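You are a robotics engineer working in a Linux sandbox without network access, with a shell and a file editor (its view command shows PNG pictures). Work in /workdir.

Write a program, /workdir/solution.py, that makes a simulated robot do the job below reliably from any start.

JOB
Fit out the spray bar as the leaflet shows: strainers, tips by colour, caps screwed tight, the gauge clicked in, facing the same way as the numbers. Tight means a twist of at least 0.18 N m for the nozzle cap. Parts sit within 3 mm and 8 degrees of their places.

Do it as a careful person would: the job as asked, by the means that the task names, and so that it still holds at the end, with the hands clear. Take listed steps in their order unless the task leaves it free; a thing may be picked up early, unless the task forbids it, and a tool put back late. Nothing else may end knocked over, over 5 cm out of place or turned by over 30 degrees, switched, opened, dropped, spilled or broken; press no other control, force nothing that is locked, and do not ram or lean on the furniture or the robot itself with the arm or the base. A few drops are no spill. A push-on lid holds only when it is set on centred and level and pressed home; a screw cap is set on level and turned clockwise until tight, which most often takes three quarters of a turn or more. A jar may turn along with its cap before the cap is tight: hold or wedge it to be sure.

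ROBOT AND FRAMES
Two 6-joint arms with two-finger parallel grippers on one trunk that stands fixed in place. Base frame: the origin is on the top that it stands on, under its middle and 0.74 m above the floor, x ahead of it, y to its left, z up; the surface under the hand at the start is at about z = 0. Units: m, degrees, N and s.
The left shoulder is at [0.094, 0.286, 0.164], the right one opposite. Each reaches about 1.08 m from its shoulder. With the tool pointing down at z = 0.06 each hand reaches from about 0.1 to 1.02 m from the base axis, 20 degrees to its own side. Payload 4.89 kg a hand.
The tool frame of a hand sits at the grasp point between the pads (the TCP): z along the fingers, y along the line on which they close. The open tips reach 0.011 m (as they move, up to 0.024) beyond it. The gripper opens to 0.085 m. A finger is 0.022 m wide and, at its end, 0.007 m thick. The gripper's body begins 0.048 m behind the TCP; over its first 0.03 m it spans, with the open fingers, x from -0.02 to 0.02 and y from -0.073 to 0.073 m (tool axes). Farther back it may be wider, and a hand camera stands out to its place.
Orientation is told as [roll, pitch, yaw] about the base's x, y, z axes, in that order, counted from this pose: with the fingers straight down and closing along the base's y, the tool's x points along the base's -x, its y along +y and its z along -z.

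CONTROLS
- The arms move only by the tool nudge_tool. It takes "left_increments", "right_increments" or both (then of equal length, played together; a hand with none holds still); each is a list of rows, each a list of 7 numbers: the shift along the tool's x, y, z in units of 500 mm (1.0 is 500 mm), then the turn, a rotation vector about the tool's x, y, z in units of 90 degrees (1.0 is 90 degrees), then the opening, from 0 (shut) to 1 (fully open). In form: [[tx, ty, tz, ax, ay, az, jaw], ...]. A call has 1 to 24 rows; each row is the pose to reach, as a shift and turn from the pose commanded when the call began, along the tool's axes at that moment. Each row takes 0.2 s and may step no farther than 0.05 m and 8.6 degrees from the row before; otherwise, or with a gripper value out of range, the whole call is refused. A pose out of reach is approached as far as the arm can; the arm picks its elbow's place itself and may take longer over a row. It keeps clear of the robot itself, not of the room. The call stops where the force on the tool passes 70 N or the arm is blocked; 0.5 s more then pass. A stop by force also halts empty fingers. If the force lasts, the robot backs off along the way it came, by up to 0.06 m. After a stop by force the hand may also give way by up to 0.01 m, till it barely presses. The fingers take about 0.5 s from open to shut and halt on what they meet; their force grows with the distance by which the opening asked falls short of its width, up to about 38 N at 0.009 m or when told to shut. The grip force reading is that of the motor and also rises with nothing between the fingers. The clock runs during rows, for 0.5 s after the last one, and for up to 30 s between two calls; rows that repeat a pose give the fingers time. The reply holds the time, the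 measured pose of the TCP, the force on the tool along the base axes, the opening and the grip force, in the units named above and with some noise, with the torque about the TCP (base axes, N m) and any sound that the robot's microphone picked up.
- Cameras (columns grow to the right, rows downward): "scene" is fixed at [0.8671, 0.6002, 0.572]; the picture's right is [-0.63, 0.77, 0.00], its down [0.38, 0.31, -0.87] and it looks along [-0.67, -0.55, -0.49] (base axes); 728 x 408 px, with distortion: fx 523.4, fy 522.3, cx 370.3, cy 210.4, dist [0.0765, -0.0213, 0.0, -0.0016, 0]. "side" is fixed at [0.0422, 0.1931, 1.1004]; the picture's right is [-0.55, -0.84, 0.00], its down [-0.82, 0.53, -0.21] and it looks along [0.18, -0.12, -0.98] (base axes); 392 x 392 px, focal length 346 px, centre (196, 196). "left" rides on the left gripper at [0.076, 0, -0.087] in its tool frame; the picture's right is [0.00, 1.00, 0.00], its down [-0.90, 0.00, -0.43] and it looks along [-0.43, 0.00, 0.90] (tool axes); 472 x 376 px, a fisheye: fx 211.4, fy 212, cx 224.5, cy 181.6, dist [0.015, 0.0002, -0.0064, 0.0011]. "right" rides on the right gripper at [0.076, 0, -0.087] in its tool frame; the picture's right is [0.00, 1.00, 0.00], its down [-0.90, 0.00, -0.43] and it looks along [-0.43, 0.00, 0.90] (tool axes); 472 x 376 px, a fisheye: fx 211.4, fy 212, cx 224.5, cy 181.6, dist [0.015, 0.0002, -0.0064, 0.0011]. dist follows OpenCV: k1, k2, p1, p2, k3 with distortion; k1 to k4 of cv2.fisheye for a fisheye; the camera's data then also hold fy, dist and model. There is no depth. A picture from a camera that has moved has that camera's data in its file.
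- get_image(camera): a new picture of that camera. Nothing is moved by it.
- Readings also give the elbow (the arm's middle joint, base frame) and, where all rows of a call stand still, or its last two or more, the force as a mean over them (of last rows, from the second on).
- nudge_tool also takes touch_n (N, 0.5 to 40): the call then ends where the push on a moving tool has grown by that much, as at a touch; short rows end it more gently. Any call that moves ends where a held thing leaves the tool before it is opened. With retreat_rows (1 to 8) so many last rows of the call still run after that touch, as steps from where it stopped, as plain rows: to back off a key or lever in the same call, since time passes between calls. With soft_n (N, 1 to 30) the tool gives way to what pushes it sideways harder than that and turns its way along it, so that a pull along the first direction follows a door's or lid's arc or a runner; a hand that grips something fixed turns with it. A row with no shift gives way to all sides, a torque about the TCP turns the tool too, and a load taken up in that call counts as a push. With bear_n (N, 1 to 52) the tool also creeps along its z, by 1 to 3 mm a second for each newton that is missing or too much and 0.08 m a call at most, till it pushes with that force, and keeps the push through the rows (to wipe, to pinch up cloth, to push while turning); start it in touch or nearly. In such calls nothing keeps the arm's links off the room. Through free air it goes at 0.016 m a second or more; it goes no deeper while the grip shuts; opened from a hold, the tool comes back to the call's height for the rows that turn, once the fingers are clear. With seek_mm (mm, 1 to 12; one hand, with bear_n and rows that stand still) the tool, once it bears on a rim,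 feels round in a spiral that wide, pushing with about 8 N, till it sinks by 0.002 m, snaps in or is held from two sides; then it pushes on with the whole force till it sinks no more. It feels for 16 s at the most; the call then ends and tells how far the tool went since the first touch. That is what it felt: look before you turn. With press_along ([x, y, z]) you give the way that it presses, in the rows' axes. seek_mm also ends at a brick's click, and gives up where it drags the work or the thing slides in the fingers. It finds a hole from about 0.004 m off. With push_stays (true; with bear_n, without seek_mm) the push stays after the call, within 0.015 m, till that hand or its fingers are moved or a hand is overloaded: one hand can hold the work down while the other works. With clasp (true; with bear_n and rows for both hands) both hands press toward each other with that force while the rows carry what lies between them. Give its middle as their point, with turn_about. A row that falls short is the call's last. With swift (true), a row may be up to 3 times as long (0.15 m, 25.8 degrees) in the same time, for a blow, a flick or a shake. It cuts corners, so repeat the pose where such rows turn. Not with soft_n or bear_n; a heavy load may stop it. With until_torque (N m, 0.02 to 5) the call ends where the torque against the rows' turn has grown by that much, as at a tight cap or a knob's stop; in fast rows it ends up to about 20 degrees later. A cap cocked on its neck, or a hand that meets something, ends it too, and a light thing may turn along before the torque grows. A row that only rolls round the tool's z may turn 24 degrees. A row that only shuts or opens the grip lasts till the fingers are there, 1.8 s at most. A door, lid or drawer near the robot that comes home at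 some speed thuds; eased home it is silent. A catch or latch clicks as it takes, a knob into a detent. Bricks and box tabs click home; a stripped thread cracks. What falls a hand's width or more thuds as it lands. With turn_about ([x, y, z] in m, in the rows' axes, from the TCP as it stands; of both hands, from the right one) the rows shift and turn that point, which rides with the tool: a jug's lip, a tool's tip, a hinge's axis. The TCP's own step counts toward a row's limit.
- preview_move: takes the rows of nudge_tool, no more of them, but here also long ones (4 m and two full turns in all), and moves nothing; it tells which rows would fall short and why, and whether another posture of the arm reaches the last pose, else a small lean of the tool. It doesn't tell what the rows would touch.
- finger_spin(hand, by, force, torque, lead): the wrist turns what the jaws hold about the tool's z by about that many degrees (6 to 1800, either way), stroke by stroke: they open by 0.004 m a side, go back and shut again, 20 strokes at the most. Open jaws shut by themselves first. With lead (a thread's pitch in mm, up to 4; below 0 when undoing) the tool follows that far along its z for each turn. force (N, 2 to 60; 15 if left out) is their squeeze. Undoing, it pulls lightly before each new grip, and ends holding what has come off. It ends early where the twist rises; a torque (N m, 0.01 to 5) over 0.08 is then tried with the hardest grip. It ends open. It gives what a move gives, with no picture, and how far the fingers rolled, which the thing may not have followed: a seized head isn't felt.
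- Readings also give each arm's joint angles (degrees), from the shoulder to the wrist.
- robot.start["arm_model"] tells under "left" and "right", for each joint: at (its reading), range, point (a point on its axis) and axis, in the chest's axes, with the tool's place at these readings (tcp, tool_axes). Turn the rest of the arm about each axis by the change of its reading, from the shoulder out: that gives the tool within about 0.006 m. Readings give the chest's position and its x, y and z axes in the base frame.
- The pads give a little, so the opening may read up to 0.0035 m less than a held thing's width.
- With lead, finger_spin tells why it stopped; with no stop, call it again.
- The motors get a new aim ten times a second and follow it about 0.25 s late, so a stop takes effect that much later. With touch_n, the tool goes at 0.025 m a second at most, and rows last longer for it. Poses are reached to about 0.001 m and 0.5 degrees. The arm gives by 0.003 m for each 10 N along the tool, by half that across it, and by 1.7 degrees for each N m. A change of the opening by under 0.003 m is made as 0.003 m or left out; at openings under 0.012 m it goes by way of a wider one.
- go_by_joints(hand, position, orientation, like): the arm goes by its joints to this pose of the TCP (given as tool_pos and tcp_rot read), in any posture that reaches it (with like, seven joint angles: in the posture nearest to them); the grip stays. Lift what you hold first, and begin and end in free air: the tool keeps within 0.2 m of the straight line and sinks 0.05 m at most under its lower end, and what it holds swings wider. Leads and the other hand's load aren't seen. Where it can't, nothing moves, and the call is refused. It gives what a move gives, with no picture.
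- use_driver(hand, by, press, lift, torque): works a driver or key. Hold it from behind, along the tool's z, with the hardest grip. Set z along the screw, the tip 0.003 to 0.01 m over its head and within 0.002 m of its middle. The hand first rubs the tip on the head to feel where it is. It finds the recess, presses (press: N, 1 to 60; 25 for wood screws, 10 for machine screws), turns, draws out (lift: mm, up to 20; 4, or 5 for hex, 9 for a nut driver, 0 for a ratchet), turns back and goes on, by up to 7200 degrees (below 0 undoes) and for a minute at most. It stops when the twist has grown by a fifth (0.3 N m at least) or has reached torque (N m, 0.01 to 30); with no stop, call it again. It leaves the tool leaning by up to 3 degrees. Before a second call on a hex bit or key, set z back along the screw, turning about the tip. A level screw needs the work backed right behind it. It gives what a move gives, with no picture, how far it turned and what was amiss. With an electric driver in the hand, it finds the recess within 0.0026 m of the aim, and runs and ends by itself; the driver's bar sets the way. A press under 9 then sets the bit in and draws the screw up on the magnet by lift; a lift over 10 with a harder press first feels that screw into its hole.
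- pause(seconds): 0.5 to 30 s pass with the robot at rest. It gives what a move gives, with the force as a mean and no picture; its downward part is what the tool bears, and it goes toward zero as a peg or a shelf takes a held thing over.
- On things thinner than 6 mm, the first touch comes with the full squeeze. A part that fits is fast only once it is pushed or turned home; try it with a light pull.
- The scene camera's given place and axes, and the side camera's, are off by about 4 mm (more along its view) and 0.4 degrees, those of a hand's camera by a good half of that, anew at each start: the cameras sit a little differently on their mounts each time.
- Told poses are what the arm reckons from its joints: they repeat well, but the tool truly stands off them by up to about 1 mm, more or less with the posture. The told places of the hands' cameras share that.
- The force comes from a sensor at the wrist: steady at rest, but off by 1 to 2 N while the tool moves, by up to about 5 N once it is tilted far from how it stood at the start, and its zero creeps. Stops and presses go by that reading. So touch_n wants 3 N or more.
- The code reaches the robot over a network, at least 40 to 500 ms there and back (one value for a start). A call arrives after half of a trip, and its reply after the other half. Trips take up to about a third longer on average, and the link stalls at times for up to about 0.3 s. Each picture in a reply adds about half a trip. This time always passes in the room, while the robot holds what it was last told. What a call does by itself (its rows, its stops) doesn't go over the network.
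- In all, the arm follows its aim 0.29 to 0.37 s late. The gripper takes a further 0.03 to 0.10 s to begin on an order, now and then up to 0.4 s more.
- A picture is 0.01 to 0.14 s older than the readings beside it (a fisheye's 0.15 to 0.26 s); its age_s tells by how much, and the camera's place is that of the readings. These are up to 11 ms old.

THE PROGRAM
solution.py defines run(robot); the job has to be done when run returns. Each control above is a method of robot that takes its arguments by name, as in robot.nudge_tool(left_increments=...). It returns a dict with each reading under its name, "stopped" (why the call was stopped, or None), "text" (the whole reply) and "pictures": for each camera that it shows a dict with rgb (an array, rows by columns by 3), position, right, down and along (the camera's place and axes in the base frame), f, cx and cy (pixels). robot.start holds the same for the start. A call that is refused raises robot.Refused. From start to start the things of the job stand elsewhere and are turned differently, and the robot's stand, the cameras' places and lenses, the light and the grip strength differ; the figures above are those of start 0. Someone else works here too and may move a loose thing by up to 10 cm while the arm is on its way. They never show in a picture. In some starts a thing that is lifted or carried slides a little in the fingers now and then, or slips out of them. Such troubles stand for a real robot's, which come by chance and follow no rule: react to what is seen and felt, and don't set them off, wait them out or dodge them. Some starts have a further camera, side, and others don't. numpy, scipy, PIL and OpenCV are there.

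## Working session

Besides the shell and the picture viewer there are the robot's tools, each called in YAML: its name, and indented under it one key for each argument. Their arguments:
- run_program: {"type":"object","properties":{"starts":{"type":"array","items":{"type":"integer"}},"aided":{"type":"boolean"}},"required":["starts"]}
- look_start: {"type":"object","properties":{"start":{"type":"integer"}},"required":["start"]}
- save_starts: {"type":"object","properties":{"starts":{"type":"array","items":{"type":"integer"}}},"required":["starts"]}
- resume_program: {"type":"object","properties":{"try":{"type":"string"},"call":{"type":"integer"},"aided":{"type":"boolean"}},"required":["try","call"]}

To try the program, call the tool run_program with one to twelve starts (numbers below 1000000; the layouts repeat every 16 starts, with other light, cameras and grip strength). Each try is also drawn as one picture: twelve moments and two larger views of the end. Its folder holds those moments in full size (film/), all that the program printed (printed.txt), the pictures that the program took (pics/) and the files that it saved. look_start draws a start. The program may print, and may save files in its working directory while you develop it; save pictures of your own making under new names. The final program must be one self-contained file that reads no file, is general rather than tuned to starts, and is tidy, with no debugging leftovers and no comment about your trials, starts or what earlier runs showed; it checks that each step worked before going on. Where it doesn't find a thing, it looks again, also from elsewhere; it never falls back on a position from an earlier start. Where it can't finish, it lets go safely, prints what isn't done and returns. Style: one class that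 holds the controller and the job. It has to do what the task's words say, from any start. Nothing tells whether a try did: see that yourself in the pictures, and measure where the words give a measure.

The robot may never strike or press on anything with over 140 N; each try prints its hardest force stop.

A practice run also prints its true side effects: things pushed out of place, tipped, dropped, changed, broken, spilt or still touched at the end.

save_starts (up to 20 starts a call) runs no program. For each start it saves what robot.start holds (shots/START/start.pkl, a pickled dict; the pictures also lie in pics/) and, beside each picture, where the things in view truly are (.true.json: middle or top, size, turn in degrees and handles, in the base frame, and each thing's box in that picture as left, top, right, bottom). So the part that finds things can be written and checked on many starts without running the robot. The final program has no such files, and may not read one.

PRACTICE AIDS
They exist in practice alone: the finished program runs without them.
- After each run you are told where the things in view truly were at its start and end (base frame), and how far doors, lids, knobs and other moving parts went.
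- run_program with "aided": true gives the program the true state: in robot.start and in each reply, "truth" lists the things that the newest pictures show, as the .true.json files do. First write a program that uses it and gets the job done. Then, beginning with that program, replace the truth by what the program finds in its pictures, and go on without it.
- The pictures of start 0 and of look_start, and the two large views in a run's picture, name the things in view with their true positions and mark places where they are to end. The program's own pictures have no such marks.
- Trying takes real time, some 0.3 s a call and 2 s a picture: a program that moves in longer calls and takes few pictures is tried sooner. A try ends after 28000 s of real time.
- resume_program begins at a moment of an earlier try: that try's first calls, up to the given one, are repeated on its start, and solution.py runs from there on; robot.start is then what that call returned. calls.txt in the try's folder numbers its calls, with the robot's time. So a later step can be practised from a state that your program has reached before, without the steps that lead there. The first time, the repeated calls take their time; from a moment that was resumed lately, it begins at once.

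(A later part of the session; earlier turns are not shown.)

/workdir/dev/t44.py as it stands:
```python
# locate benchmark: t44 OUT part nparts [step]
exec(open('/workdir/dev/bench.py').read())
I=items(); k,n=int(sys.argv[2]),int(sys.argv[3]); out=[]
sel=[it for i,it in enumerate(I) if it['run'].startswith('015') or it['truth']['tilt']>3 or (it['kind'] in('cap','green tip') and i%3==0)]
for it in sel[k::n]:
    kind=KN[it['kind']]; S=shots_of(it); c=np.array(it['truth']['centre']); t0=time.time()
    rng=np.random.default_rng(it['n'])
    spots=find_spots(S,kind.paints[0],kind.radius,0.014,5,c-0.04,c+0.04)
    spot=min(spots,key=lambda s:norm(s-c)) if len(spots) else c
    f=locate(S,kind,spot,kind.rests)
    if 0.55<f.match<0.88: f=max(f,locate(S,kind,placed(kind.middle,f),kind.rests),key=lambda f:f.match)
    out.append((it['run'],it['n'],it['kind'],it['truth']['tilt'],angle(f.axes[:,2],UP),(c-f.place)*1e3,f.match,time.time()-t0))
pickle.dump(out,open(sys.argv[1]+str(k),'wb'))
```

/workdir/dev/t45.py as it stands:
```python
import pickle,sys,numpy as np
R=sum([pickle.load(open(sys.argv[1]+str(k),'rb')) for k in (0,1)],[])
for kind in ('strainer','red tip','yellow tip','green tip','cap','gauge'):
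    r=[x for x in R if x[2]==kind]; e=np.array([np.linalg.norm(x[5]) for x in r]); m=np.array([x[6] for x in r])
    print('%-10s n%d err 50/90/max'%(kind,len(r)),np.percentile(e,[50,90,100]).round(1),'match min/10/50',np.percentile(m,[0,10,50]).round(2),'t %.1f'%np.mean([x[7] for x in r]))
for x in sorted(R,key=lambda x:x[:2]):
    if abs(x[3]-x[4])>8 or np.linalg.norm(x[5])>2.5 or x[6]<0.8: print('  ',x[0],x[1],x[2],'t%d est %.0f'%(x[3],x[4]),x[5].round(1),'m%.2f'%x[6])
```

```bash
cd /workdir && sed -n 341,700p src/f_job.py
```

```text
            self.slide(hand, place + UP * max(0.35 - place[2], 0))
        photos = []
        for viewpoints in VIEWPOINTS:
            photos += self.sweep(viewpoints)
            for hand in HANDS:
                own = [self.develop(photo) for photo in photos if photo.side == hand]
                self.eyes[hand] = self.eyes[hand] + camera_offset(own)
            shots = [self.develop(photo) for photo in photos]
            leaflet, bar = find_leaflet(shots), find_bar(shots)
            if leaflet.match > 0.25 and bar.match > 0.2:
                break
        else:
            raise RuntimeError("the spray bar or its leaflet isn't found")
        self.fixtures = [solid(placed(LEAFLET, leaflet), 0.003)]
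        self.fixtures += [solid(placed(piece, bar), 0.001) for piece in (BAR_BODY, *BAR_FEET, *BAR_INLET)]
        for along in (*NECK_PLACES, 0):
            place = placed(np.array([0, along, NECK_TOP]), bar)
            self.seats.append(Record(place=place, axes=bar.axes @ turn(UP, 180), done=[], doubtful=False,
                                     spheres=np.array([[*(place - UP * 0.008), 0.0135]])))
        self.floor = 0.035
        self.take_stock(photos)

    def take_stock(self, photos):
        """List the loose parts that are still needed."""
        self.overview, self.loose = [self.develop(photo) for photo in photos], []
        for kind in KINDS[::-1]:
            count = self.needed(kind)
            spots = find_spots(self.overview, kind.paints[0], kind.radius, 0.016, count + 3) if count else []
            found = [locate(self.overview, kind, spot, kind.rests[:1 if kind.round else 2])
                     for spot in spots if not self.claimed(spot, self.loose)]
            for part in found:
                part.match -= 0.2 * self.claimed(placed(kind.middle, part), self.phantoms)
                part.tries = 0
            self.loose += sorted(found, key=lambda part: -part.match)[:count]

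    def needed(self, kind):
        return sum(step.kind is kind for step in self.steps)

    @staticmethod
    def claimed(spot, parts):
        """How many of these parts lie at a spot."""
        return sum(norm((placed(part.kind.middle, part) - spot)[:2]) < 0.015 for part in parts)

    def find_again(self, shots, part):
        """Set a part's pose right from close pictures; it may have been moved. Tells how far it was off."""
        kind, middle = part.kind, placed(part.kind.middle, part)
        others = [other for other in self.loose if other is not part and other.kind is kind]
        spots = find_spots(shots, kind.paints[0], kind.radius, max(middle[2], 0.012), 5, middle - 0.13, middle + 0.13)
        for spot in sorted([middle, *spots], key=lambda spot: (spot is middle, norm(spot - middle))):
            seen = locate(shots, kind, spot, kind.rests)
            if 0.55 < seen.match < 0.88:
                seen = max(seen, locate(shots, kind, placed(kind.middle, seen), kind.rests), key=lambda fit: fit.match)
            if seen.match > SURE and not self.claimed(placed(kind.middle, seen), others):
                off = norm(seen.place - part.place)
                upturned = kind is CAP and angle(seen.axes[:, 2], part.axes[:, 2]) > 120  # both its ends look alike
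                part.place, part.axes = seen.place, seen.axes @ turn(X, 180 * upturned)
                if kind is GAUGE:
                    face_dial(shots, part)
                return off
        self.loose = [other for other in self.loose if other is not part]
        self.phantoms.append(part)
        raise RuntimeError(f"the {kind.name} isn't where it was seen")

    def find_seat(self, shots, seat):
        """The middle of the top of a neck or of the socket, going by what is uppermost on it."""
        if seat.done:
            top = seat.done[-1].kind
            seen = find_upright(shots, top.mounted, seat.place + UP * top.seat, 0.0007)
            place, clear = seen.place - UP * top.seat, seen.match > SURE
        elif seat is self.seats[4]:
            seen = find_upright(shots, SOCKET, seat.place, 0.0007)
            place, clear = seen.place, seen.match > SURE
        else:
            place, match = find_rim(shots, seat.place)
            clear = match > 0.1
        if not clear or norm(place - seat.place) > 0.008:
            raise RuntimeError("the place on the bar doesn't look as it should")
        place = np.append(place[:2], NECK_TOP)
        seat.place = seat.place + (place - seat.place) * (0.4 if seat.done else 1)  # mounted parts have some play
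        return place

    # ------------------------------------------------------------ handling

    def fetch(self, part, seat):
        """Look closely at a part and lift it; returns the plan that it was taken for."""
        try:
            plan = self.plan(part, seat, find_clutter(self.overview, part, 0.006))
        except RuntimeError:  # its pose is still rough, so look from above
            plan = self.plan(Record(kind=part.kind, place=part.place + UP * 0.06, axes=part.axes), seat, ())
        for _ in range(4):
            last = plan
            self.park(OTHER[plan.hand])
            self.jaws[plan.hand] = plan.pick.hold.width + 2 * PLAY
            shots = self.inspect(plan.hand, plan.pick, part.place)
            off = self.find_again(shots, part)
            plan = self.plan(part, seat, find_clutter(shots, part, 0.002), last)
            if off < 0.025 and plan.hand == last.hand and norm(rotation_vector(plan.pick.axes.T @ last.pick.axes)) < 35:
                break
        else:
            raise RuntimeError(f"the {part.kind.name} isn't seen clearly")
        self.close_on(plan.hand, plan.pick)
        self.loose = [other for other in self.loose if other is not part]
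        self.held[plan.hand] = plan.pick.hold
        self.lift(plan.hand)
        return plan

    def close_on(self, hand, pick):
        """Bring the fingers round a part and shut them."""
        self.jaws[hand] = pick.hold.width + 2 * PLAY
        self.travel(hand, pick.place - pick.axes[:, 2] * APPROACH, pick.axes)
        self.engaged[hand] = True
        self.slide(hand, pick.place, pick.axes, step=0.003, touch=6)
        if norm(self.tool(hand).place - pick.place) > 0.0025:
            raise RuntimeError(f"the fingers met something on their way to the {pick.hold.kind.name}")
        self.grip(hand, 0)
        if not -0.0035 < self.opening(hand) - pick.hold.width < 0.0025:
            raise RuntimeError(f"the fingers missed the {pick.hold.kind.name}")

    def lift(self, hand):
        """Raise the held part: straight up or, close beside the bar, back along the tool."""
        tool = self.tool(hand)
        ways = np.array([UP, 0.1 * UP - tool.axes[:, 2]]) * APPROACH
        swept = carried(self.shape(hand), tool.place + np.linspace(0.2 * ways, ways, 6), tool.axes)
        room = np.minimum(self.thing_gaps(swept).min((0, 2)), 0.003)
        self.engaged[hand] = False
        self.slide(hand, tool.place + ways[room.argmax()], step=0.012)

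    def let_go(self, hand):
        """Open the fingers and draw them out of the way."""
        self.held[hand], self.engaged[hand] = None, False
        if not self.jaws[hand]:
            self.grip(hand, self.opening(hand) + 2 * PLAY)
        tool = self.tool(hand)
        self.slide(hand, tool.place - tool.axes[:, 2] * APPROACH, step=0.012)

    def aim(self, hand, goal, like):
        """The pose of the tool that has the held part at its goal."""
        for put in self.rate(hand, goal, [self.held[hand]], goal.seat, like=like):
            return put
        raise RuntimeError(f"the {goal.kind.name} can't be put in place as it is held")

    def lower(self, hand, put, rise):
        """Lower the held part till it touches, slowly over the last rise; returns how far above its goal it is."""
        self.travel(hand, put.place + UP * (rise + 0.03), put.axes)
        self.engaged[hand] = True
        self.slide(hand, put.place + UP * (rise + 0.01), put.axes)
        self.slide(hand, put.place - UP * 0.002, put.axes, step=0.0012, touch=5)
        return self.tool(hand).place[2] - put.place[2]

    def set_aside(self, hand, planned=(), like=None):
        """Set the held part down on a free spot of the table."""
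        hold = self.held[hand]
        for goals in (planned, self.stages(hold.kind, hold)):
            options = [(goal, put) for goal in goals for put in self.rate(hand, goal, [hold], like=like)]
            if options:
                goal, put = min(options, key=lambda option: option[0].cost + option[1].cost)
                self.lower(hand, put, 0)
                self.loose.insert(0, goal)
                return self.let_go(hand)
        raise RuntimeError(f"there is nowhere to set the {hold.kind.name} down")

    def insert(self, hand, goal, like):
        """Look at the held part and its seat, bring it home there, and let go."""
        kind, seat = goal.kind, goal.seat
        put, rise, slack = self.aim(hand, goal, like), kind.entry - kind.seat, kind.home - kind.seat
        shots = self.inspect(hand, Record(place=put.place + UP * rise, axes=put.axes), goal.place, 24)
        self.held[hand], seat.doubtful = find_held(shots, self.held[hand]), kind is not GAUGE
        if self.held[hand].match < 0.55 and kind is not GAUGE:
            raise RuntimeError(f"the {kind.name} has shifted in the fingers")
        sighted = self.find_seat(shots, seat)
        goal.place = (seat.place if kind is CAP else sighted) + UP * kind.seat
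        put = self.aim(hand, goal, put.axes)
        short = self.lower(hand, put, rise)
        if not (self.click_in(hand, put) if kind is GAUGE else short < slack or self.feel_in(hand, put, slack)):
            raise RuntimeError(f"the {kind.name} doesn't go in")
        self.let_go(hand)

    def bear_down(self, hand, rows, force, **options):
        still = np.zeros((rows, 3))
        self.nudge(hand, still, still, bear_n=force, press_along=(-self.tool(hand).axes[2]).tolist(), **options)

    def feel_in(self, hand, put, slack):
        """Feel round for the hole under the held part; tells whether the part sank in."""
        self.bear_down(hand, 2, 8, seek_mm=3)
        short, hold = self.tool(hand).place[2] - put.place[2], self.held[hand]
        if hold.kind is CAP and abs(short - 0.011) < 0.004:  # it rests on the tip's flange, so it is upside down
            hold.axes = hold.axes @ turn(X, 180)
        return short < slack

    def click_in(self, hand, put):
        """Push the gauge home; tells whether it was heard to click, or else is down and withstands a light pull."""
        for force in (30, 40, 40):
            self.bear_down(hand, 12, force, soft_n=3)
            if "snap" in self.readings["text"]:
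                return True
            place = self.tool(hand).place
            if norm((place - put.place)[:2]) > 0.006:
                return False
        return place[2] < put.place[2] + 0.003 and self.slide(hand, place + UP * 0.02, step=0.001, touch=8)

    def reach_over(self, goal):
        """A hand, the nearer one if it can, and its pose for gripping a part on its seat; a cap from straight above."""
        holds = [hold for hold in self.holds[goal.kind.name]
                 if hold.mounts and hold.cost == 0 and (hold.lean == 0 or goal.kind is not CAP)]
        for hand in sorted(HANDS, key=lambda name: norm(self.tool(name).place - goal.place)):
            picks = self.rate(hand, goal, holds, goal.seat, like=self.tool(hand).axes)
            if picks:
                self.park(OTHER[hand])
                return hand, min(picks, key=lambda pick: pick.cost)
        raise RuntimeError(f"the place of the {goal.kind.name} is out of reach")

    def is_seated(self, goal):
        """Look whether a part sits upright on its seat."""
        hand, pick = self.reach_over(goal)
        self.jaws[hand] = pick.hold.width + 2 * PLAY
        shots = self.inspect(hand, pick, goal.place)
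        seen = find_upright(shots, goal.kind.mounted, goal.place, 0.0007 if goal.kind is CAP else 0.003)
        return seen.match > (0.88 if goal.kind is STRAINER else SURE) and norm(seen.place - goal.place) < 0.0045

    def spin(self, hand, by, torque):
        """Screw or unscrew; tells how far the fingers rolled, and whether the twist rose to that torque."""
        stop = self.call(hand, "finger_spin", hand=hand, by=by, force=20, torque=torque, lead=THREAD_PITCH * np.sign(by))
        self.jaws[hand] = self.opening(hand)
        return abs(self.readings["fingers rolled"]), "torque asked" in (stop or "")

    def tighten(self, goal):
        """Screw down a cap that is set on its neck. One that binds early is cocked, and is taken off again."""
        hand, pick = self.reach_over(goal)
        self.close_on(hand, pick)
        turned = 0
        for _ in range(3):
            rolled, tight = self.spin(hand, 720, CAP_TORQUE)
            turned += rolled
            if tight:
                break
        if tight and turned > 540:
            return self.let_go(hand)
        self.spin(hand, -1440, 3 * CAP_TORQUE)
        self.grip(hand, 0)
        self.held[hand] = pick.hold
        raise RuntimeError("the cap doesn't screw down")

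    def back_off(self):
        """After a setback: set down what is held, and draw the hands up."""
        for hand in HANDS:
            if self.engaged[hand] and self.held[hand]:
                self.engaged[hand] = self.slide(hand, self.tool(hand).place + UP * APPROACH, step=0.002, touch=8)
            if self.engaged[hand]:
                self.let_go(hand)
            elif self.held[hand]:
                self.set_aside(hand)

    # ------------------------------------------------------------ the job

    def choose(self, kind, thorough):
        """The part to take next. The table is surveyed anew if one is missing or none has served."""
        def listed():
            return sorted((part for part in self.loose if part.kind is kind), key=lambda part: part.tries // 2)

        if len(listed()) < self.needed(kind) or listed()[0].tries > 3:
            self.phantoms += [part for part in listed() if part.tries > 3]
            self.take_stock(self.sweep(sum(VIEWPOINTS[:1 + thorough], ())))
        for part in listed():
            part.tries += 1
            return part
        raise RuntimeError(f"no {kind.name} is found")

    def attempt(self, step):
        """Take a part one move on, and strike its step off the list once it is fitted."""
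        kind, seat = step.kind, self.seats[step.neck]
        goal = self.seated(kind, seat)
        if not (seat.doubtful and self.is_seated(goal)):
            if seat.doubtful and seat.done and not self.is_seated(self.seated(seat.done[-1].kind, seat)):
                self.steps.insert(0, seat.done.pop())
                raise RuntimeError(f"{self.steps[0].name} has come off")
            plan = self.fetch(self.choose(kind, step.attempts > 3), seat)
            if not plan.goal.seat:
                self.regrips += 1
                return self.set_aside(plan.hand, [plan.goal], plan.put.axes)
            goal = plan.goal
            self.insert(plan.hand, goal, plan.put.axes)
            if kind is not GAUGE and not self.is_seated(goal):
                raise RuntimeError(f"the {kind.name} isn't seated")
        if kind is CAP:
            self.tighten(goal)
        seat.spheres = np.vstack([seat.spheres, carried(kind.spheres, goal.place, goal.axes)])
        seat.done.append(self.steps.pop(0))
        seat.doubtful, self.shunned, self.regrips = False, [], 0

    def work(self):
        """Go through the steps in their order."""
        while self.steps:
            step = self.steps[0]
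            step.attempts += 1
            if step.attempts > 14:
                raise RuntimeError(f"{step.name} could not be fitted")
            try:
                if self.shunned:
                    self.back_off()
                self.attempt(step)
            except (RuntimeError, self.robot.Refused) as setback:
                self.report(f"Trying again: {setback}.")
                self.shunned.append(self.course)

    def report(self, news):
        print(news)

    def withdraw(self):
        """Leave nothing in the hands, and take them clear of the work."""
        for action in (self.back_off, self.back_off, *[partial(self.park, hand) for hand in HANDS]):
            with suppress(RuntimeError, self.robot.Refused):
                action()

    def run(self):
        try:
            self.find_fixtures()
            self.work()
        except (RuntimeError, self.robot.Refused) as failure:
            self.report(f"Stopped: {failure}. Not done: {', '.join(step.name for step in self.steps)}.")
        finally:
            self.withdraw()


def run(robot):
    SprayBarFitter(robot).run()
```

```bash
cd /workdir && cat dev/log.py dev/build.sh dev/rep.py; ls dev
```

```text
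# ======== development logging (not part of the final program)
import pickle, time, traceback, sys
LOG = open("log.txt", "w")
STEPS = []; MISCHIEF = 0; FAULT = 0.15; FLIP = 0; RNG = np.random.default_rng()
def mm(v): return "(" + " ".join("%.1f" % x for x in np.asarray(v) * 1e3) + ")"
class Dev(SprayBarFitter):
    def __init__(self, robot):
        self.n = 0; self.truth = []; self.t0 = time.time(); self.calls = 0; self.brief = []
        outer = self
        class Spy:
            start = robot.start; Refused = robot.Refused
            def __getattr__(s, name):
                def f(**k):
                    r = getattr(robot, name)(**k); outer.calls += 1
                    if name == "get_image":
                        t = r.get("truth"); outer.truth = (t if isinstance(t, list) else t["things"]) if t else []
                    else:
                        if name == "finger_spin" and not getattr(outer, "told", 0): outer.told = 1; outer.log([k for k in r if not k.startswith(("left", "right"))])
                        extra = [l for l in r["text"].split("\n") if not l.startswith(("left_", "right_", "chest", "clock", "stopped", "head pan", "stops so far", "left joints", "right joints")) and l.strip()]
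                        h = k.get("hand") or ("left" if "left_increments" in k else "right")
                        if extra or r["stopped"]: outer.log("    >", (r["stopped"] or "").replace("the force on the tool changed by as much as was asked; the commanded pose now lies", "TOUCH").replace("the commanded pose is now the measured one", "")[:(40 if "changed by as" in (r["stopped"] or "") else 300)], "|".join(extra)[:200], "F", r[h + "_wrist_force"], "op", r[h + "_opening"])
                    return r
                return f
        super().__init__(Spy())
        g = globals()
        if STEPS: self.steps = [self.steps[k] for k in STEPS]
        def wrap(name, after):
            f = ORIG[name]
            def w(*a, **k):
                r = f(*a, **k); after(r, *a, **k); return r
            g[name] = w
        wrap("locate", lambda p, shots, kind, spot, tilts: len(shots) == 2 and self.log("  locate", kind.name, mm(p.place), "t%.0f h%.0f m%.2f" % (angle(p.axes[:, 2], UP), np.degrees(np.arctan2(p.axes[1, 2], p.axes[0, 2])), p.match), self.true(kind, p.place)))
        wrap("find_held", self.after_held)
        wrap("find_rim", lambda r, shots, guess: self.log("  rim", mm(r[0]), "m%.2f" % r[1], "d", mm(r[0] - guess)))
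        wrap("find_upright", lambda p, shots, kind, place, rise: self.log("  upright", kind.name, mm(p.place), "m%.2f" % p.match, "d", mm(p.place - place), self.true(kind, p.place) if kind is not SOCKET else ""))
        wrap("face_dial", lambda r, shots, g: self.log("  dial", g.axes[:, 0].round(2), g.sure))
    def log(self, *a):
        print("%5.0f c%d" % (self.readings["clock"], self.calls), *a, file=LOG, flush=True)
    def nearest(self, kind, place):
        T = [t for t in self.truth if t["name"] in ("nozzle strainer", "spray tip", "nozzle cap", "pressure gauge") and t["name"][-3:] == kind.name[-3:]]
        return min(T, key=lambda t: norm(np.array(t["centre"]) - place), default=None)
    def true(self, kind, place):
        t = self.nearest(kind, place)
        return "" if not t else "TRUE-est %s t%d y%d" % (mm(np.array(t["centre"]) - place), t["tilt"], t["yaw"])
    def after_held(self, new, shots, old):
        tool = shots[-1].tool; p = placed(new.place, tool); t = self.nearest(new.kind, p)
        self.log("  held d", mm(new.place - old.place), "turn", rotation_vector(new.axes @ old.axes.T).round(1), "m%.2f" % new.match, "tilt %.1f" % angle(tool.axes @ new.axes[:, 2], UP),
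                 "" if not t else "TRUE-old(tool) %s t%d y%d" % (mm((np.array(t["centre"]) - tool.place) @ tool.axes - old.place), t["tilt"], t["yaw"]))
    def photograph(self, hand):
        p = super().photograph(hand); self.n += 1; p.number = self.n
        hold = p.hold and {**vars(p.hold), "kind": p.hold.kind.name}
        pickle.dump(dict(vars(p), hold=hold, rgb=cv2.imencode(".png", p.rgb)[1], truth=self.truth, eye=self.eyes[hand], lens=(self.lenses[hand].focal, self.lenses[hand].centre, self.lenses[hand].bend),
                         fixtures=self.fixtures, seats=[(s.place, s.spheres) for s in self.seats]), open("p%03d.pk" % self.n, "wb"))
        return p
    def inspect(self, hand, pose, target, *a):
        r = super().inspect(hand, pose, target, *a)
        self.log("  inspect p%d-%d" % (self.n - 1, self.n), [((s.tool.place - pose.place) @ pose.axes * 1e3).round().astype(int).tolist() for s in r], "base %.0f" % angle(r[0].eye - target, r[1].eye - target)); return r
    def take_stock(self, photos):
        super().take_stock(photos)
        if FLIP and self.n < 6:
            p = [p for p in self.loose if p.kind is CAP][0]; p.axes = p.axes @ turn(X, 180)
        self.log("stock p%d" % self.n, "eyes", [mm(self.eyes[h] - CAMERA_EYE) for h in HANDS], "socket", mm(self.seats[4].place), " ".join("%s%s%.2f" % (p.kind.name[:3], (p.place[:2] * 1e3).astype(int).tolist(), p.match) for p in self.loose))
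    def plan(self, part, seat, clutter, last=None):
        pl = super().plan(part, seat, clutter, last); h = pl.pick.hold
        self.log("  plan", pl.hand, "c%.1f(%.1f %.1f %.1f) lean%d w%.0f" % (pl.cost, pl.pick.cost, pl.put.cost, h.cost, h.lean, h.width * 1e3), "tilt %.0f>%.0f" % (angle(pl.pick.axes[:, 2], -UP), angle(pl.put.axes[:, 2], -UP)),
                 "" if pl.goal.seat else "STAGE %s t%.0f" % (mm(pl.goal.place), angle(pl.goal.axes[:, 2], UP))); return pl
    def close_on(self, hand, pick):
        try: super().close_on(hand, pick)
        finally: self.log("  closed op %.1f" % (self.opening(hand) * 1e3), "off", mm(self.tool(hand).place - pick.place))
    def lower(self, hand, put, rise):
        if rise and MISCHIEF and not self.shunned: put.place = put.place + direction(90, np.random.uniform(0, 360)) * MISCHIEF
        r = super().lower(hand, put, rise); self.log("  lowered short %.1f" % (r * 1e3), "F", self.readings[hand + "_wrist_force"]); return r
    def spin(self, hand, by, torque):
        r = super().spin(hand, by, torque); self.log("  spun", by, r, mm(self.tool(hand).place))
        if FAULT and by > 0 and len(self.steps) == 5 and not self.shunned and not r[1] and RNG.random() < 0.4: self.log("  COCK"); return 100, True
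        return r
    def insert(self, hand, goal, like):
        if FAULT and len(self.shunned) < 1 and RNG.random() < FAULT:
            follow = self.follow; left = [RNG.integers(1, 12)]
            def broken(hand, places, axes, touch=None):
                n = min(left[0], max(len(places) - 4, 1)); follow(hand, places[:n], axes[:n]); self.held[hand] = None
                self.log("  DROP at", mm(self.tool(hand).place)); self.grip(hand, self.opening(hand) + 0.008); self.robot.pause(seconds=1.0); raise RuntimeError("dropped for a test")
            self.follow = broken
            try: super().insert(hand, goal, like)
            finally: del self.follow
        super().insert(hand, goal, like)
    def bear_down(self, hand, *a, **k):
        p = self.tool(hand).place; super().bear_down(hand, *a, **k); self.log("  felt went", mm(self.tool(hand).place - p))
    def click_in(self, hand, put):
        r = super().click_in(hand, put); self.log("  fast", r, mm(self.tool(hand).place - put.place)); return r
    def route(self, hand, ends):
        t = time.process_time()
        try: r = super().route(hand, ends); return r
        finally:
            if time.process_time() - t > 1.5: self.log("  slow route %.1f" % (time.process_time() - t), ends.round())
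    def attempt(self, step):
        self.log("==", step.kind.name, step.neck + 1, "try", step.attempts - 1, "real %.0f" % (time.time() - self.t0))
        return super().attempt(step)
    def report(self, why):
        if why.startswith("Stopped"): print(why)
        why = why.replace("Trying again: ", "")
        self.log("!! SETBACK", str(why)[:200]); self.brief.append(str(why)[:60])
ORIG = {n: globals()[n] for n in ("locate", "find_held", "find_rim", "find_upright", "face_dial")}
def run(robot):
    job = Dev(robot)
    try: job.run()
    except Exception: job.log(traceback.format_exc()); print(traceback.format_exc()[-600:])
    try:
        for cam in ("scene",):
            t = robot.get_image(camera=cam).get("truth"); t = (t if isinstance(t, list) else t["things"]) if t else []
            t0 = robot.start.get("truth"); t0 = (t0 if isinstance(t0, list) else t0["things"]) if t0 else []
            job.log("LEAFLET", [(x["centre"], x["yaw"]) for x in t0 + t if x["name"] == "leaflet"], "GAUGE", [(x["centre"], x["yaw"], x["tilt"]) for x in t if x["name"] == "pressure gauge"])
    except Exception: job.log(traceback.format_exc())
    job.log("END real %.0f" % (time.time() - job.t0), "left", len(job.steps)); print("left", len(job.steps), "setbacks", len(job.brief))
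#!/bin/sh
cd /workdir; cat src/?_*.py > solution.py; [ "$1" = final ] || cat dev/log.py >> solution.py; python3 -m py_compile solution.py && wc -l solution.py
exec(open('/workdir/dev/offl.py').read())
import re
KN={k.name:k for k in KINDS}
_J=SprayBarFitter.__new__(SprayBarFitter); _lens={}
def shot(run,n,hold='same'):
    d=pickle.load(open(f'/workdir/runs/{run}/p{n:03d}.pk','rb')); rgb=cv2.imdecode(d['rgb'],1)
    f,c,b=d['lens']; key=(run,d['side'])
    if key not in _lens: _lens[key]=make_lens(dict(rgb=rgb,f=f[0],fy=f[1],cx=c[0],cy=c[1],dist=b[:-1][::-1]))
    _J.lenses={d['side']:_lens[key]}; _J.eyes={d['side']:d['eye']}; _J.fixtures=d['fixtures']; _J.seats=[Record(place=p,spheres=s) for p,s in d['seats']]
    h=d['hold'] and Record(**{**d['hold'],'kind':KN[d['hold']['kind']]})
    s=_J.develop(Record(side=d['side'],rgb=rgb,tool=d['tool'],opening=d['opening'],body=d['body'],hold=h)); s.truth=d['truth']; s.seats=_J.seats
    return s
def truth_of(s,kind,place):
    T=[t for t in s.truth if t['name'] in ("nozzle strainer","spray tip","nozzle cap","pressure gauge") and t['name'][-3:]==kind.name[-3:]]
    return min(T,key=lambda t:norm(np.array(t['centre'])-place),default=None)
def inhand(s):
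    return Record(kind=s.hold.kind,place=placed(s.hold.place,s.tool),axes=s.tool.axes@s.hold.axes)
def events(run,word):
    L=open(f'/workdir/runs/{run}/log.txt').read().split('\n'); out=[]; n=None
    for l in L:
        m=re.search(r'inspect p(\d+)-',l)
        if m: n=int(m[1])
        if word in l: out.append((n,l))
    return out
ba0.py
ba1.py
ba2.py
base.py
bench.py
bl.sh
build.sh
cam.py
dry.py
ed.py
exp1.py
exp2.py
exp3.py
exp4.py
exp_head.py
fcal.py
fit0.py
g.py
kin.py
lay.py
load.py
log.py
mont.py
offl.py
old_c_cam.py
rep.py
selfc.py
selfc2.py
show.sh
sim.py
t1.py
t10.py
t11.py
t12.py
t13.py
t14.py
t15.py
t16.py
t17.py
t18.py
t19.py
t2.py
t20.py
t21.py
t22.py
t23.py
t24.py
t25.py
t26.py
t27.py
t28.py
t29.py
t3.py
t30.py
t31.py
t32.py
t33.py
t34.py
t35.py
t36.py
t37.py
t38.py
t39.py
t4.py
t40.py
t41.py
t42.py
t43.py
t44.py
t45.py
t46.py
t47.py
t48.py
t49.py
t5.py
t50.py
t51.py
t52.py
t53.py
t54.py
t55.py
t6.py
t7.py
t8.py
t9.py
truth.py
x_push.py
```

```bash
cd /workdir && grep -n "gauge" runs/022_start70/log.txt | tail -40; echo; grep -n "gauge" runs/022_start79/log.txt | tail -30; cat dev/t55.py dev/t50.py
```

```text
353: 1769 c633   locate gauge (254.4 -240.8 7.0) t100 h140 m0.65 TRUE-est (34.6 -41.2 13.0) t88 y117
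354: 1769 c633 !! SETBACK the gauge isn't where it was seen.
355: 1769 c633 == gauge 5 try 6 real 2598
359: 1851 c659   locate gauge (259.9 -261.2 24.6) t84 h160 m0.69 TRUE-est (29.1 -20.8 -4.6) t88 y117
360: 1851 c659   locate gauge (262.0 -258.6 23.7) t87 h153 m0.70 TRUE-est (27.0 -23.4 -3.7) t88 y117
364: 1866 c662 !! SETBACK the fingers missed the gauge.
365: 1870 c664 == gauge 5 try 7 real 2698
368: 1880 c669   locate gauge (260.1 -263.1 38.4) t8 h160 m0.59 TRUE-est (28.9 -18.9 -18.4) t88 y117
369: 1880 c669   locate gauge (259.7 -260.3 36.0) t7 h149 m0.59 TRUE-est (29.3 -21.7 -16.0) t88 y117
370: 1880 c669   locate gauge (257.3 -257.5 35.1) t0 h0 m0.56 TRUE-est (31.7 -24.5 -15.1) t88 y117
371: 1880 c669   locate gauge (257.7 -257.6 39.2) t6 h152 m0.58 TRUE-est (31.3 -24.4 -19.2) t88 y117
372: 1880 c669 !! SETBACK the gauge isn't where it was seen.
373: 1880 c669 == gauge 5 try 8 real 2724
377: 1956 c696   locate gauge (261.1 -256.7 19.1) t89 h150 m0.66 TRUE-est (27.9 -25.3 0.9) t88 y117
378: 1956 c696   locate gauge (260.2 -254.4 18.0) t90 h149 m0.65 TRUE-est (28.8 -27.6 2.0) t88 y117
379: 1956 c696   locate gauge (260.3 -254.7 17.7) t90 h148 m0.65 TRUE-est (28.7 -27.3 2.3) t88 y117
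380: 1956 c696   locate gauge (259.8 -255.0 18.5) t89 h150 m0.64 TRUE-est (29.2 -27.0 1.5) t88 y117
381: 1956 c696 !! SETBACK the gauge isn't where it was seen.
382: 1956 c696 == gauge 5 try 9 real 2816
386: 2031 c722   locate gauge (262.7 -250.9 15.9) t93 h136 m0.73 TRUE-est (26.3 -31.1 4.1) t88 y117
387: 2031 c722   locate gauge (262.0 -250.2 16.4) t94 h137 m0.72 TRUE-est (27.0 -31.8 3.6) t88 y117
391: 2045 c725 !! SETBACK the fingers missed the gauge.
392: 2048 c727 == gauge 5 try 10 real 2916
396: 2057 c729 == gauge 5 try 11 real 2923
400: 2059 c730 == gauge 5 try 12 real 2926
403: 2065 c734   locate gauge (251.1 -258.6 16.9) t89 h137 m0.65 TRUE-est (31.9 -25.4 3.1) t88 y136
404: 2065 c734   locate gauge (249.5 -262.1 23.4) t88 h151 m0.65 TRUE-est (33.5 -21.9 -3.4) t88 y136
405: 2065 c734   locate gauge (250.6 -258.9 20.5) t89 h142 m0.65 TRUE-est (32.4 -25.1 -0.5) t88 y136
406: 2065 c734   locate gauge (250.7 -258.2 18.3) t89 h138 m0.65 TRUE-est (32.3 -25.8 1.7) t88 y136
407: 2065 c734 !! SETBACK the gauge isn't where it was seen.
408: 2065 c734 == gauge 5 try 13 real 2950
412: 2146 c760   locate gauge (272.0 -273.8 35.1) t0 h0 m0.61 TRUE-est (11.0 -10.2 -15.1) t88 y136
413: 2146 c760   locate gauge (271.7 -273.4 35.1) t0 h0 m0.61 TRUE-est (11.3 -10.6 -15.1) t88 y136
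414: 2146 c760   locate gauge (276.5 -276.2 35.1) t0 h0 m0.64 TRUE-est (6.5 -7.8 -15.1) t88 y136
415: 2146 c760   locate gauge (246.9 -250.6 8.1) t102 h138 m0.67 TRUE-est (36.1 -33.4 11.9) t88 y136
416: 2146 c760   locate gauge (321.5 -291.2 34.9) t0 h0 m0.46 TRUE-est (-38.5 7.2 -14.9) t88 y136
417: 2146 c760   locate gauge (244.2 -250.3 7.8) t101 h140 m0.66 TRUE-est (38.8 -33.7 12.2) t88 y136
418: 2146 c760   locate gauge (246.3 -250.0 7.0) t102 h138 m0.67 TRUE-est (36.7 -34.0 13.0) t88 y136
419: 2146 c760 !! SETBACK the gauge isn't where it was seen.
420: 2146 c760 !! SETBACK Stopped: gauge could not be fitted. Not done: gauge.

296: 1863 c527   locate gauge (366.1 -298.6 18.2) t82 h-176 m0.69 TRUE-est (40.9 0.6 -3.2) t75 y-3
297: 1863 c527   locate gauge (365.8 -297.9 17.3) t85 h-178 m0.69 TRUE-est (41.2 -0.1 -2.3) t75 y-3
298: 1863 c527   locate gauge (366.1 -292.4 15.5) t85 h166 m0.70 TRUE-est (40.9 -5.6 -0.5) t75 y-3
299: 1863 c527   locate gauge (365.8 -298.0 16.5) t85 h-179 m0.69 TRUE-est (41.2 0.0 -1.5) t75 y-3
300: 1863 c527 !! SETBACK the gauge isn't where it was seen.
301: 1863 c527 == gauge 5 try 10 real 2470
305: 1973 c554   locate gauge (362.8 -298.4 11.0) t90 h180 m0.71 TRUE-est (44.2 0.4 4.0) t75 y-3
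306: 1973 c554   locate gauge (358.4 -299.3 11.1) t90 h-178 m0.68 TRUE-est (48.6 1.3 3.9) t75 y-3
311: 1988 c556 !! SETBACK the fingers met something on their way to the gauge.
312: 1990 c557 == gauge 5 try 11 real 2601
315: 2006 c563   locate gauge (358.7 -302.1 18.4) t83 h-167 m0.68 TRUE-est (48.3 4.1 -3.4) t75 y-3
316: 2006 c563   locate gauge (358.0 -295.9 19.9) t83 h179 m0.69 TRUE-est (49.0 -2.1 -4.9) t75 y-3
317: 2006 c563   locate gauge (359.5 -297.7 18.8) t86 h-177 m0.70 TRUE-est (47.5 -0.3 -3.8) t75 y-3
318: 2006 c563   locate gauge (358.9 -297.8 18.3) t86 h-177 m0.69 TRUE-est (48.1 -0.2 -3.3) t75 y-3
319: 2006 c563 !! SETBACK the gauge isn't where it was seen.
320: 2006 c563 == gauge 5 try 12 real 2630
324: 2108 c590   locate gauge (364.1 -324.6 19.7) t86 h-137 m0.64 TRUE-est (42.9 26.6 -4.7) t75 y-3
325: 2108 c590   locate gauge (363.5 -318.6 18.9) t85 h-143 m0.64 TRUE-est (43.5 20.6 -3.9) t75 y-3
326: 2108 c590   locate gauge (367.4 -305.9 15.5) t86 h-160 m0.65 TRUE-est (39.6 7.9 -0.5) t75 y-3
327: 2108 c590   locate gauge (366.7 -311.9 18.2) t86 h-156 m0.64 TRUE-est (40.3 13.9 -3.2) t75 y-3
328: 2108 c590   locate gauge (366.3 -316.5 20.3) t85 h-149 m0.64 TRUE-est (40.7 18.5 -5.3) t75 y-3
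329: 2108 c590   locate gauge (365.1 -307.4 15.9) t86 h-160 m0.65 TRUE-est (41.9 9.4 -0.9) t75 y-3
330: 2108 c590 !! SETBACK the gauge isn't where it was seen.
331: 2108 c590 == gauge 5 try 13 real 2752
335: 2217 c616   locate gauge (362.1 -294.8 11.1) t90 h178 m0.69 TRUE-est (44.9 -3.2 3.9) t75 y-3
336: 2217 c616   locate gauge (359.0 -284.6 11.1) t90 h160 m0.69 TRUE-est (48.0 -13.4 3.9) t75 y-3
337: 2217 c616   locate gauge (359.0 -286.3 11.1) t90 h162 m0.69 TRUE-est (48.0 -11.7 3.9) t75 y-3
338: 2217 c616   locate gauge (356.6 -291.4 15.7) t87 h173 m0.66 TRUE-est (50.4 -6.6 -0.7) t75 y-3
339: 2217 c616 !! SETBACK the gauge isn't where it was seen.
340: 2217 c616 !! SETBACK Stopped: gauge could not be fitted. Not done: gauge.
# crops round a point: t55 RUN:N:x:y:z ...
exec(open('/workdir/dev/rep.py').read())
ims=[]
for a in sys.argv[1:]:
    run,n,*p=a.split(':'); s=shot(run,int(n)); p=np.array(p,float)*MM
    c=project(s,p); r=0.075/norm(p-s.eye)*212; sc=150/r
    M=np.array([[sc,0,150-c[0]*sc],[0,sc,150-c[1]*sc]])
    im=cv2.warpAffine(s.rgb[:,:,::-1].copy(),M,(300,300),flags=cv2.INTER_CUBIC); cv2.putText(im,run[-2:]+':'+n,(5,20),0,0.6,(0,255,255),2)
    L=np.dstack([s.layers['steel'],s.layers['brass'],s.layers['dark']]); L=(L*255*np.where(np.isfinite(s.depth)|s.hand,0.5,1)[...,None]).astype(np.uint8)
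    ims.append(np.vstack([im,cv2.warpAffine(L,M,(300,300))]))
cv2.imwrite('v/a.png',np.hstack(ims))
# all candidate fits of locate: t50 RUN N KINDNAME x y
exec(open('/workdir/dev/rep.py').read())
run,n,kind=sys.argv[1],int(sys.argv[2]),KN[sys.argv[3]]
S=[shot(run,n),shot(run,n+1)]; spot=np.array([float(sys.argv[4]),float(sys.argv[5]),0.012])
rows=[]
for tl in kind.rests:
    p=locate(S,kind,spot,(tl,)); print(tl,(p.place*1e3).round(1),'t%.0f'%angle(p.axes[:,2],UP),'match %.2f misfit %.1f'%(p.match,p.misfit))
    rows.append(np.hstack([panel(s,kind,p,n=260) for s in S]))
p=locate(S,kind,spot,kind.rests); print('best',(p.place*1e3).round(1),'t%.0f'%angle(p.axes[:,2],UP),p.match)
cv2.imwrite('v/a.png',np.vstack(rows))
```

```bash
cd /workdir && grep -h "slipped" runs/0[12]*/log.txt | sed 's/.*SETBACK//' | sort | uniq -c; grep -l "gauge slipped" runs/*/log.txt; ls runs | wc -l
```

```text
      2  the gauge slipped out of the fingers.
      1  the green tip slipped out of the fingers
      1  the green tip slipped out of the fingers.
      1  the red tip slipped out of the fingers.
      2  the strainer slipped out of the fingers
      3  the strainer slipped out of the fingers.
      1  the yellow tip slipped out of the fingers
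      2  the yellow tip slipped out of the fingers.
runs/020_start69/log.txt
runs/022_start80/log.txt
103
```

```bash
cd /workdir && export OMP_NUM_THREADS=1; for r in 70 79; do grep -B1 "locate gauge" runs/022_start$r/log.txt | grep inspect | awk '{print $4}' | tr '\n' ' '; echo; done; grep -B1 "locate gauge" runs/022_start80/log.txt runs/020_start69/log.txt | cut -c1-170; cat dev/bl.sh; sed -n 1,60p dev/t42.py; cat dev/t43.py 2>/dev/null | head -50
```

```text
p135-136 p141-142 p147-148 p149-150 p161-162 p173-174 p185-186 p187-188 p199-200 p211-212 p213-214 p225-226 
p87-88 p93-94 p99-100 p111-112 p113-114 p125-126 p127-128 p129-130 p131-132 p143-144 p145-146 p157-158 p169-170 p171-172 p183-184 p195-196 
runs/022_start80/log.txt- 1187 c372   inspect p91-92 [[-9, 120, -58], [38, -60, -76]] base 50
runs/022_start80/log.txt: 1187 c372   locate gauge (449.5 -82.9 11.0) t90 h50 m0.98 TRUE-est (-0.5 0.9 0.0) t90 y140
--
runs/022_start80/log.txt- 1262 c404   inspect p99-100 [[15, -80, -67], [15, 100, -67]] base 48
runs/022_start80/log.txt: 1262 c404   locate gauge (102.2 -276.1 10.9) t90 h87 m0.97 TRUE-est (-0.2 -0.9 0.1) t90 y-3
--
runs/020_start69/log.txt- 1054 c306   inspect p77-78 [[-7, 21, -57], [-7, -119, -56]] base 41
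runs/020_start69/log.txt: 1054 c306   locate gauge (557.2 -336.2 11.0) t90 h34 m0.98 TRUE-est (-0.2 0.2 0.0) t90 y125
--
runs/020_start69/log.txt- 1101 c324   inspect p83-84 [[23, -122, -54], [-6, 20, -85]] base 39
runs/020_start69/log.txt: 1101 c324   locate gauge (567.0 -318.5 11.0) t90 h16 m0.98 TRUE-est (-0.0 0.5 0.0) t90 y107
cd /workdir; export OMP_NUM_THREADS=1; dev/build.sh >/dev/null; (python dev/t44.py /tmp/$1 0 2 & python dev/t44.py /tmp/$1 1 2; wait); python dev/t45.py /tmp/$1
# collect crops of close looks with truth: t42 OUT RUNS...
exec(open('/workdir/dev/rep.py').read())
import glob
out=[]
for run in sys.argv[2:]:
    seen=set()
    for n,l in events(run,'  locate'):
        if n in seen: continue
        seen.add(n); m=re.search(r'locate (.+?) \(([-\d. ]+)\)',l); kind=KN[m[1]]; est=np.array(m[2].split(),float)*MM
        S=[shot(run,n),shot(run,n+1)]; t=truth_of(S[1],kind,est) or truth_of(S[0],kind,est)
        if not t or norm(np.array(t['centre'])-est)>0.03: continue
        item=dict(run=run,n=n,kind=kind.name,truth=t,est=est,shots=[])
        for s in S:
            ground=s.eye[:2]-s.sight[...,:2]*(s.eye[2]/np.minimum(s.sight[...,2:],-MM))
            table=((ground>TABLE_LOW)&(ground<TABLE_HIGH)).all(-1)&~s.hand&np.isinf(s.depth)
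            tc=np.median(s.rgb[table],0).astype(np.float32)
            u,v=project(s,np.array(t['centre'])).astype(int); r=int((kind.reach+0.035)/norm(est-s.eye)*230)
            x0,y0=max(u-r,0),max(v-r,0); sl=np.s_[y0:v+r,x0:u+r]
            item['shots'].append(dict(rgb=s.rgb[sl].copy(),tc=tc,sight=s.sight[sl].copy(),hand=s.hand[sl].copy(),depth=s.depth[sl].astype(np.float32),eye=s.eye,axes=s.axes,focal=s.lens.focal,centre=s.lens.centre-[x0,y0],bend=s.lens.bend))
        out.append(item)
pickle.dump(out,open(sys.argv[1],'wb')); print(len(out))
exec(open('/workdir/dev/bench.py').read())
R={}
for it in items():
    kind=KN[it['kind']]; t=it['truth']
    if (t['tilt']>3)!=(kind is GAUGE): continue
    P=pose_of(it)
    for k,s in enumerate(shots_of(it)):
        allm=mask(s,P,[p for _,p in kind.pieces]); dist=distance_transform_edt(~allm)
        ok=~s.hand&np.isinf(s.depth)
        for paint in kind.paints:
            ps=[p for n,p in kind.pieces if n==paint]
            if paint=='steel': w=placed(ps[0],P); ps=[ps[0][w[:,2]>w[:,2].max()-0.004]]
            if paint=='blue': ps=ps[:1]
            m=mask(s,P,ps)
            if paint=='brass': m&=~mask(s,P,[CASE])
            ins=(distance_transform_edt(m)>2.5)&ok; out=(dist>3)&(dist<14)&ok
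            if ins.sum()<20 or out.sum()<20: continue
            L=s.layers[paint]; R.setdefault(paint,[]).append((1-L[ins].mean(),L[out].mean(),it['run'],it['n']+k,(s.rgb/s.tc)[ins&(L<0.5)],(s.rgb/s.tc)[out&(L>0.5)],s.rgb[ins&(L<0.5)],s.tc))
for p,v in R.items():
    a=np.array([x[:2] for x in v]); print(p,len(v),'miss pct 50/90/99/max',np.percentile(a[:,0],[50,90,99,100]).round(2),'stray',np.percentile(a[:,1],[50,90,99,100]).round(2))
    for x in sorted(v,key=lambda x:-x[0])[:5]:
        if x[0]>0.2: print('   miss %.2f'%x[0],x[2],x[3],np.median(x[4],0).round(2),np.median(x[6],0),x[7])
    for x in sorted(v,key=lambda x:-x[1])[:5]:
        if x[1]>0.1: print('   stray %.2f'%x[1],x[2],x[3],np.median(x[5],0).round(2),x[7])
```

```bash
cd /workdir && export OMP_NUM_THREADS=1; python dev/t55.py 022_start70:141:289:-282:20 022_start70:142:289:-282:20 022_start70:213:283:-284:20 022_start79:99:407:-298:15 022_start79:100:407:-298:15 022_start79:125:407:-298:15; cat dev/t44.py dev/t45.py dev/bench.py
```

```text
# locate benchmark: t44 OUT part nparts [step]
exec(open('/workdir/dev/bench.py').read())
I=items(); k,n=int(sys.argv[2]),int(sys.argv[3]); out=[]
sel=[it for i,it in enumerate(I) if it['run'].startswith('015') or it['truth']['tilt']>3 or (it['kind'] in('cap','green tip') and i%3==0)]
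for it in sel[k::n]:
    kind=KN[it['kind']]; S=shots_of(it); c=np.array(it['truth']['centre']); t0=time.time()
    rng=np.random.default_rng(it['n'])
    spots=find_spots(S,kind.paints[0],kind.radius,0.014,5,c-0.04,c+0.04)
    spot=min(spots,key=lambda s:norm(s-c)) if len(spots) else c
    f=locate(S,kind,spot,kind.rests)
    if 0.55<f.match<0.88: f=max(f,locate(S,kind,placed(kind.middle,f),kind.rests),key=lambda f:f.match)
    out.append((it['run'],it['n'],it['kind'],it['truth']['tilt'],angle(f.axes[:,2],UP),(c-f.place)*1e3,f.match,time.time()-t0))
pickle.dump(out,open(sys.argv[1]+str(k),'wb'))
import pickle,sys,numpy as np
R=sum([pickle.load(open(sys.argv[1]+str(k),'rb')) for k in (0,1)],[])
for kind in ('strainer','red tip','yellow tip','green tip','cap','gauge'):
    r=[x for x in R if x[2]==kind]; e=np.array([np.linalg.norm(x[5]) for x in r]); m=np.array([x[6] for x in r])
    print('%-10s n%d err 50/90/max'%(kind,len(r)),np.percentile(e,[50,90,100]).round(1),'match min/10/50',np.percentile(m,[0,10,50]).round(2),'t %.1f'%np.mean([x[7] for x in r]))
for x in sorted(R,key=lambda x:x[:2]):
    if abs(x[3]-x[4])>8 or np.linalg.norm(x[5])>2.5 or x[6]<0.8: print('  ',x[0],x[1],x[2],'t%d est %.0f'%(x[3],x[4]),x[5].round(1),'m%.2f'%x[6])
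exec(open('/workdir/dev/rep.py').read())
def items(): return sum((pickle.load(open(f,'rb')) for f in sorted(__import__('glob').glob('/workdir/bench/*.pk'))),[])
def shots_of(it):
    return [Record(rgb=d['rgb'],tc=d['tc'],sight=d['sight'],hand=d['hand'],depth=d['depth'],eye=d['eye'],axes=d['axes'],lens=Record(focal=d['focal'],centre=d['centre'],bend=d['bend']),layers=split_layers(d['rgb'],d['tc'])) for d in it['shots']]
def pose_of(it):
    t=it['truth']; kind=KN[it['kind']]; tl=t['tilt'] if t['tilt']>3 else 0
    return Record(kind=kind,place=np.array(t['centre'],float),axes=rest_axes(kind,tl,t['yaw']-90))
def mask(s,part,pieces):
    c=np.zeros(s.sight.shape[:2],np.uint8)
    for p in pieces: cv2.fillConvexPoly(c,cv2.convexHull((project(s,placed(p,part))*16).round().astype(np.int32)),1,8,4)
    return c>0
```

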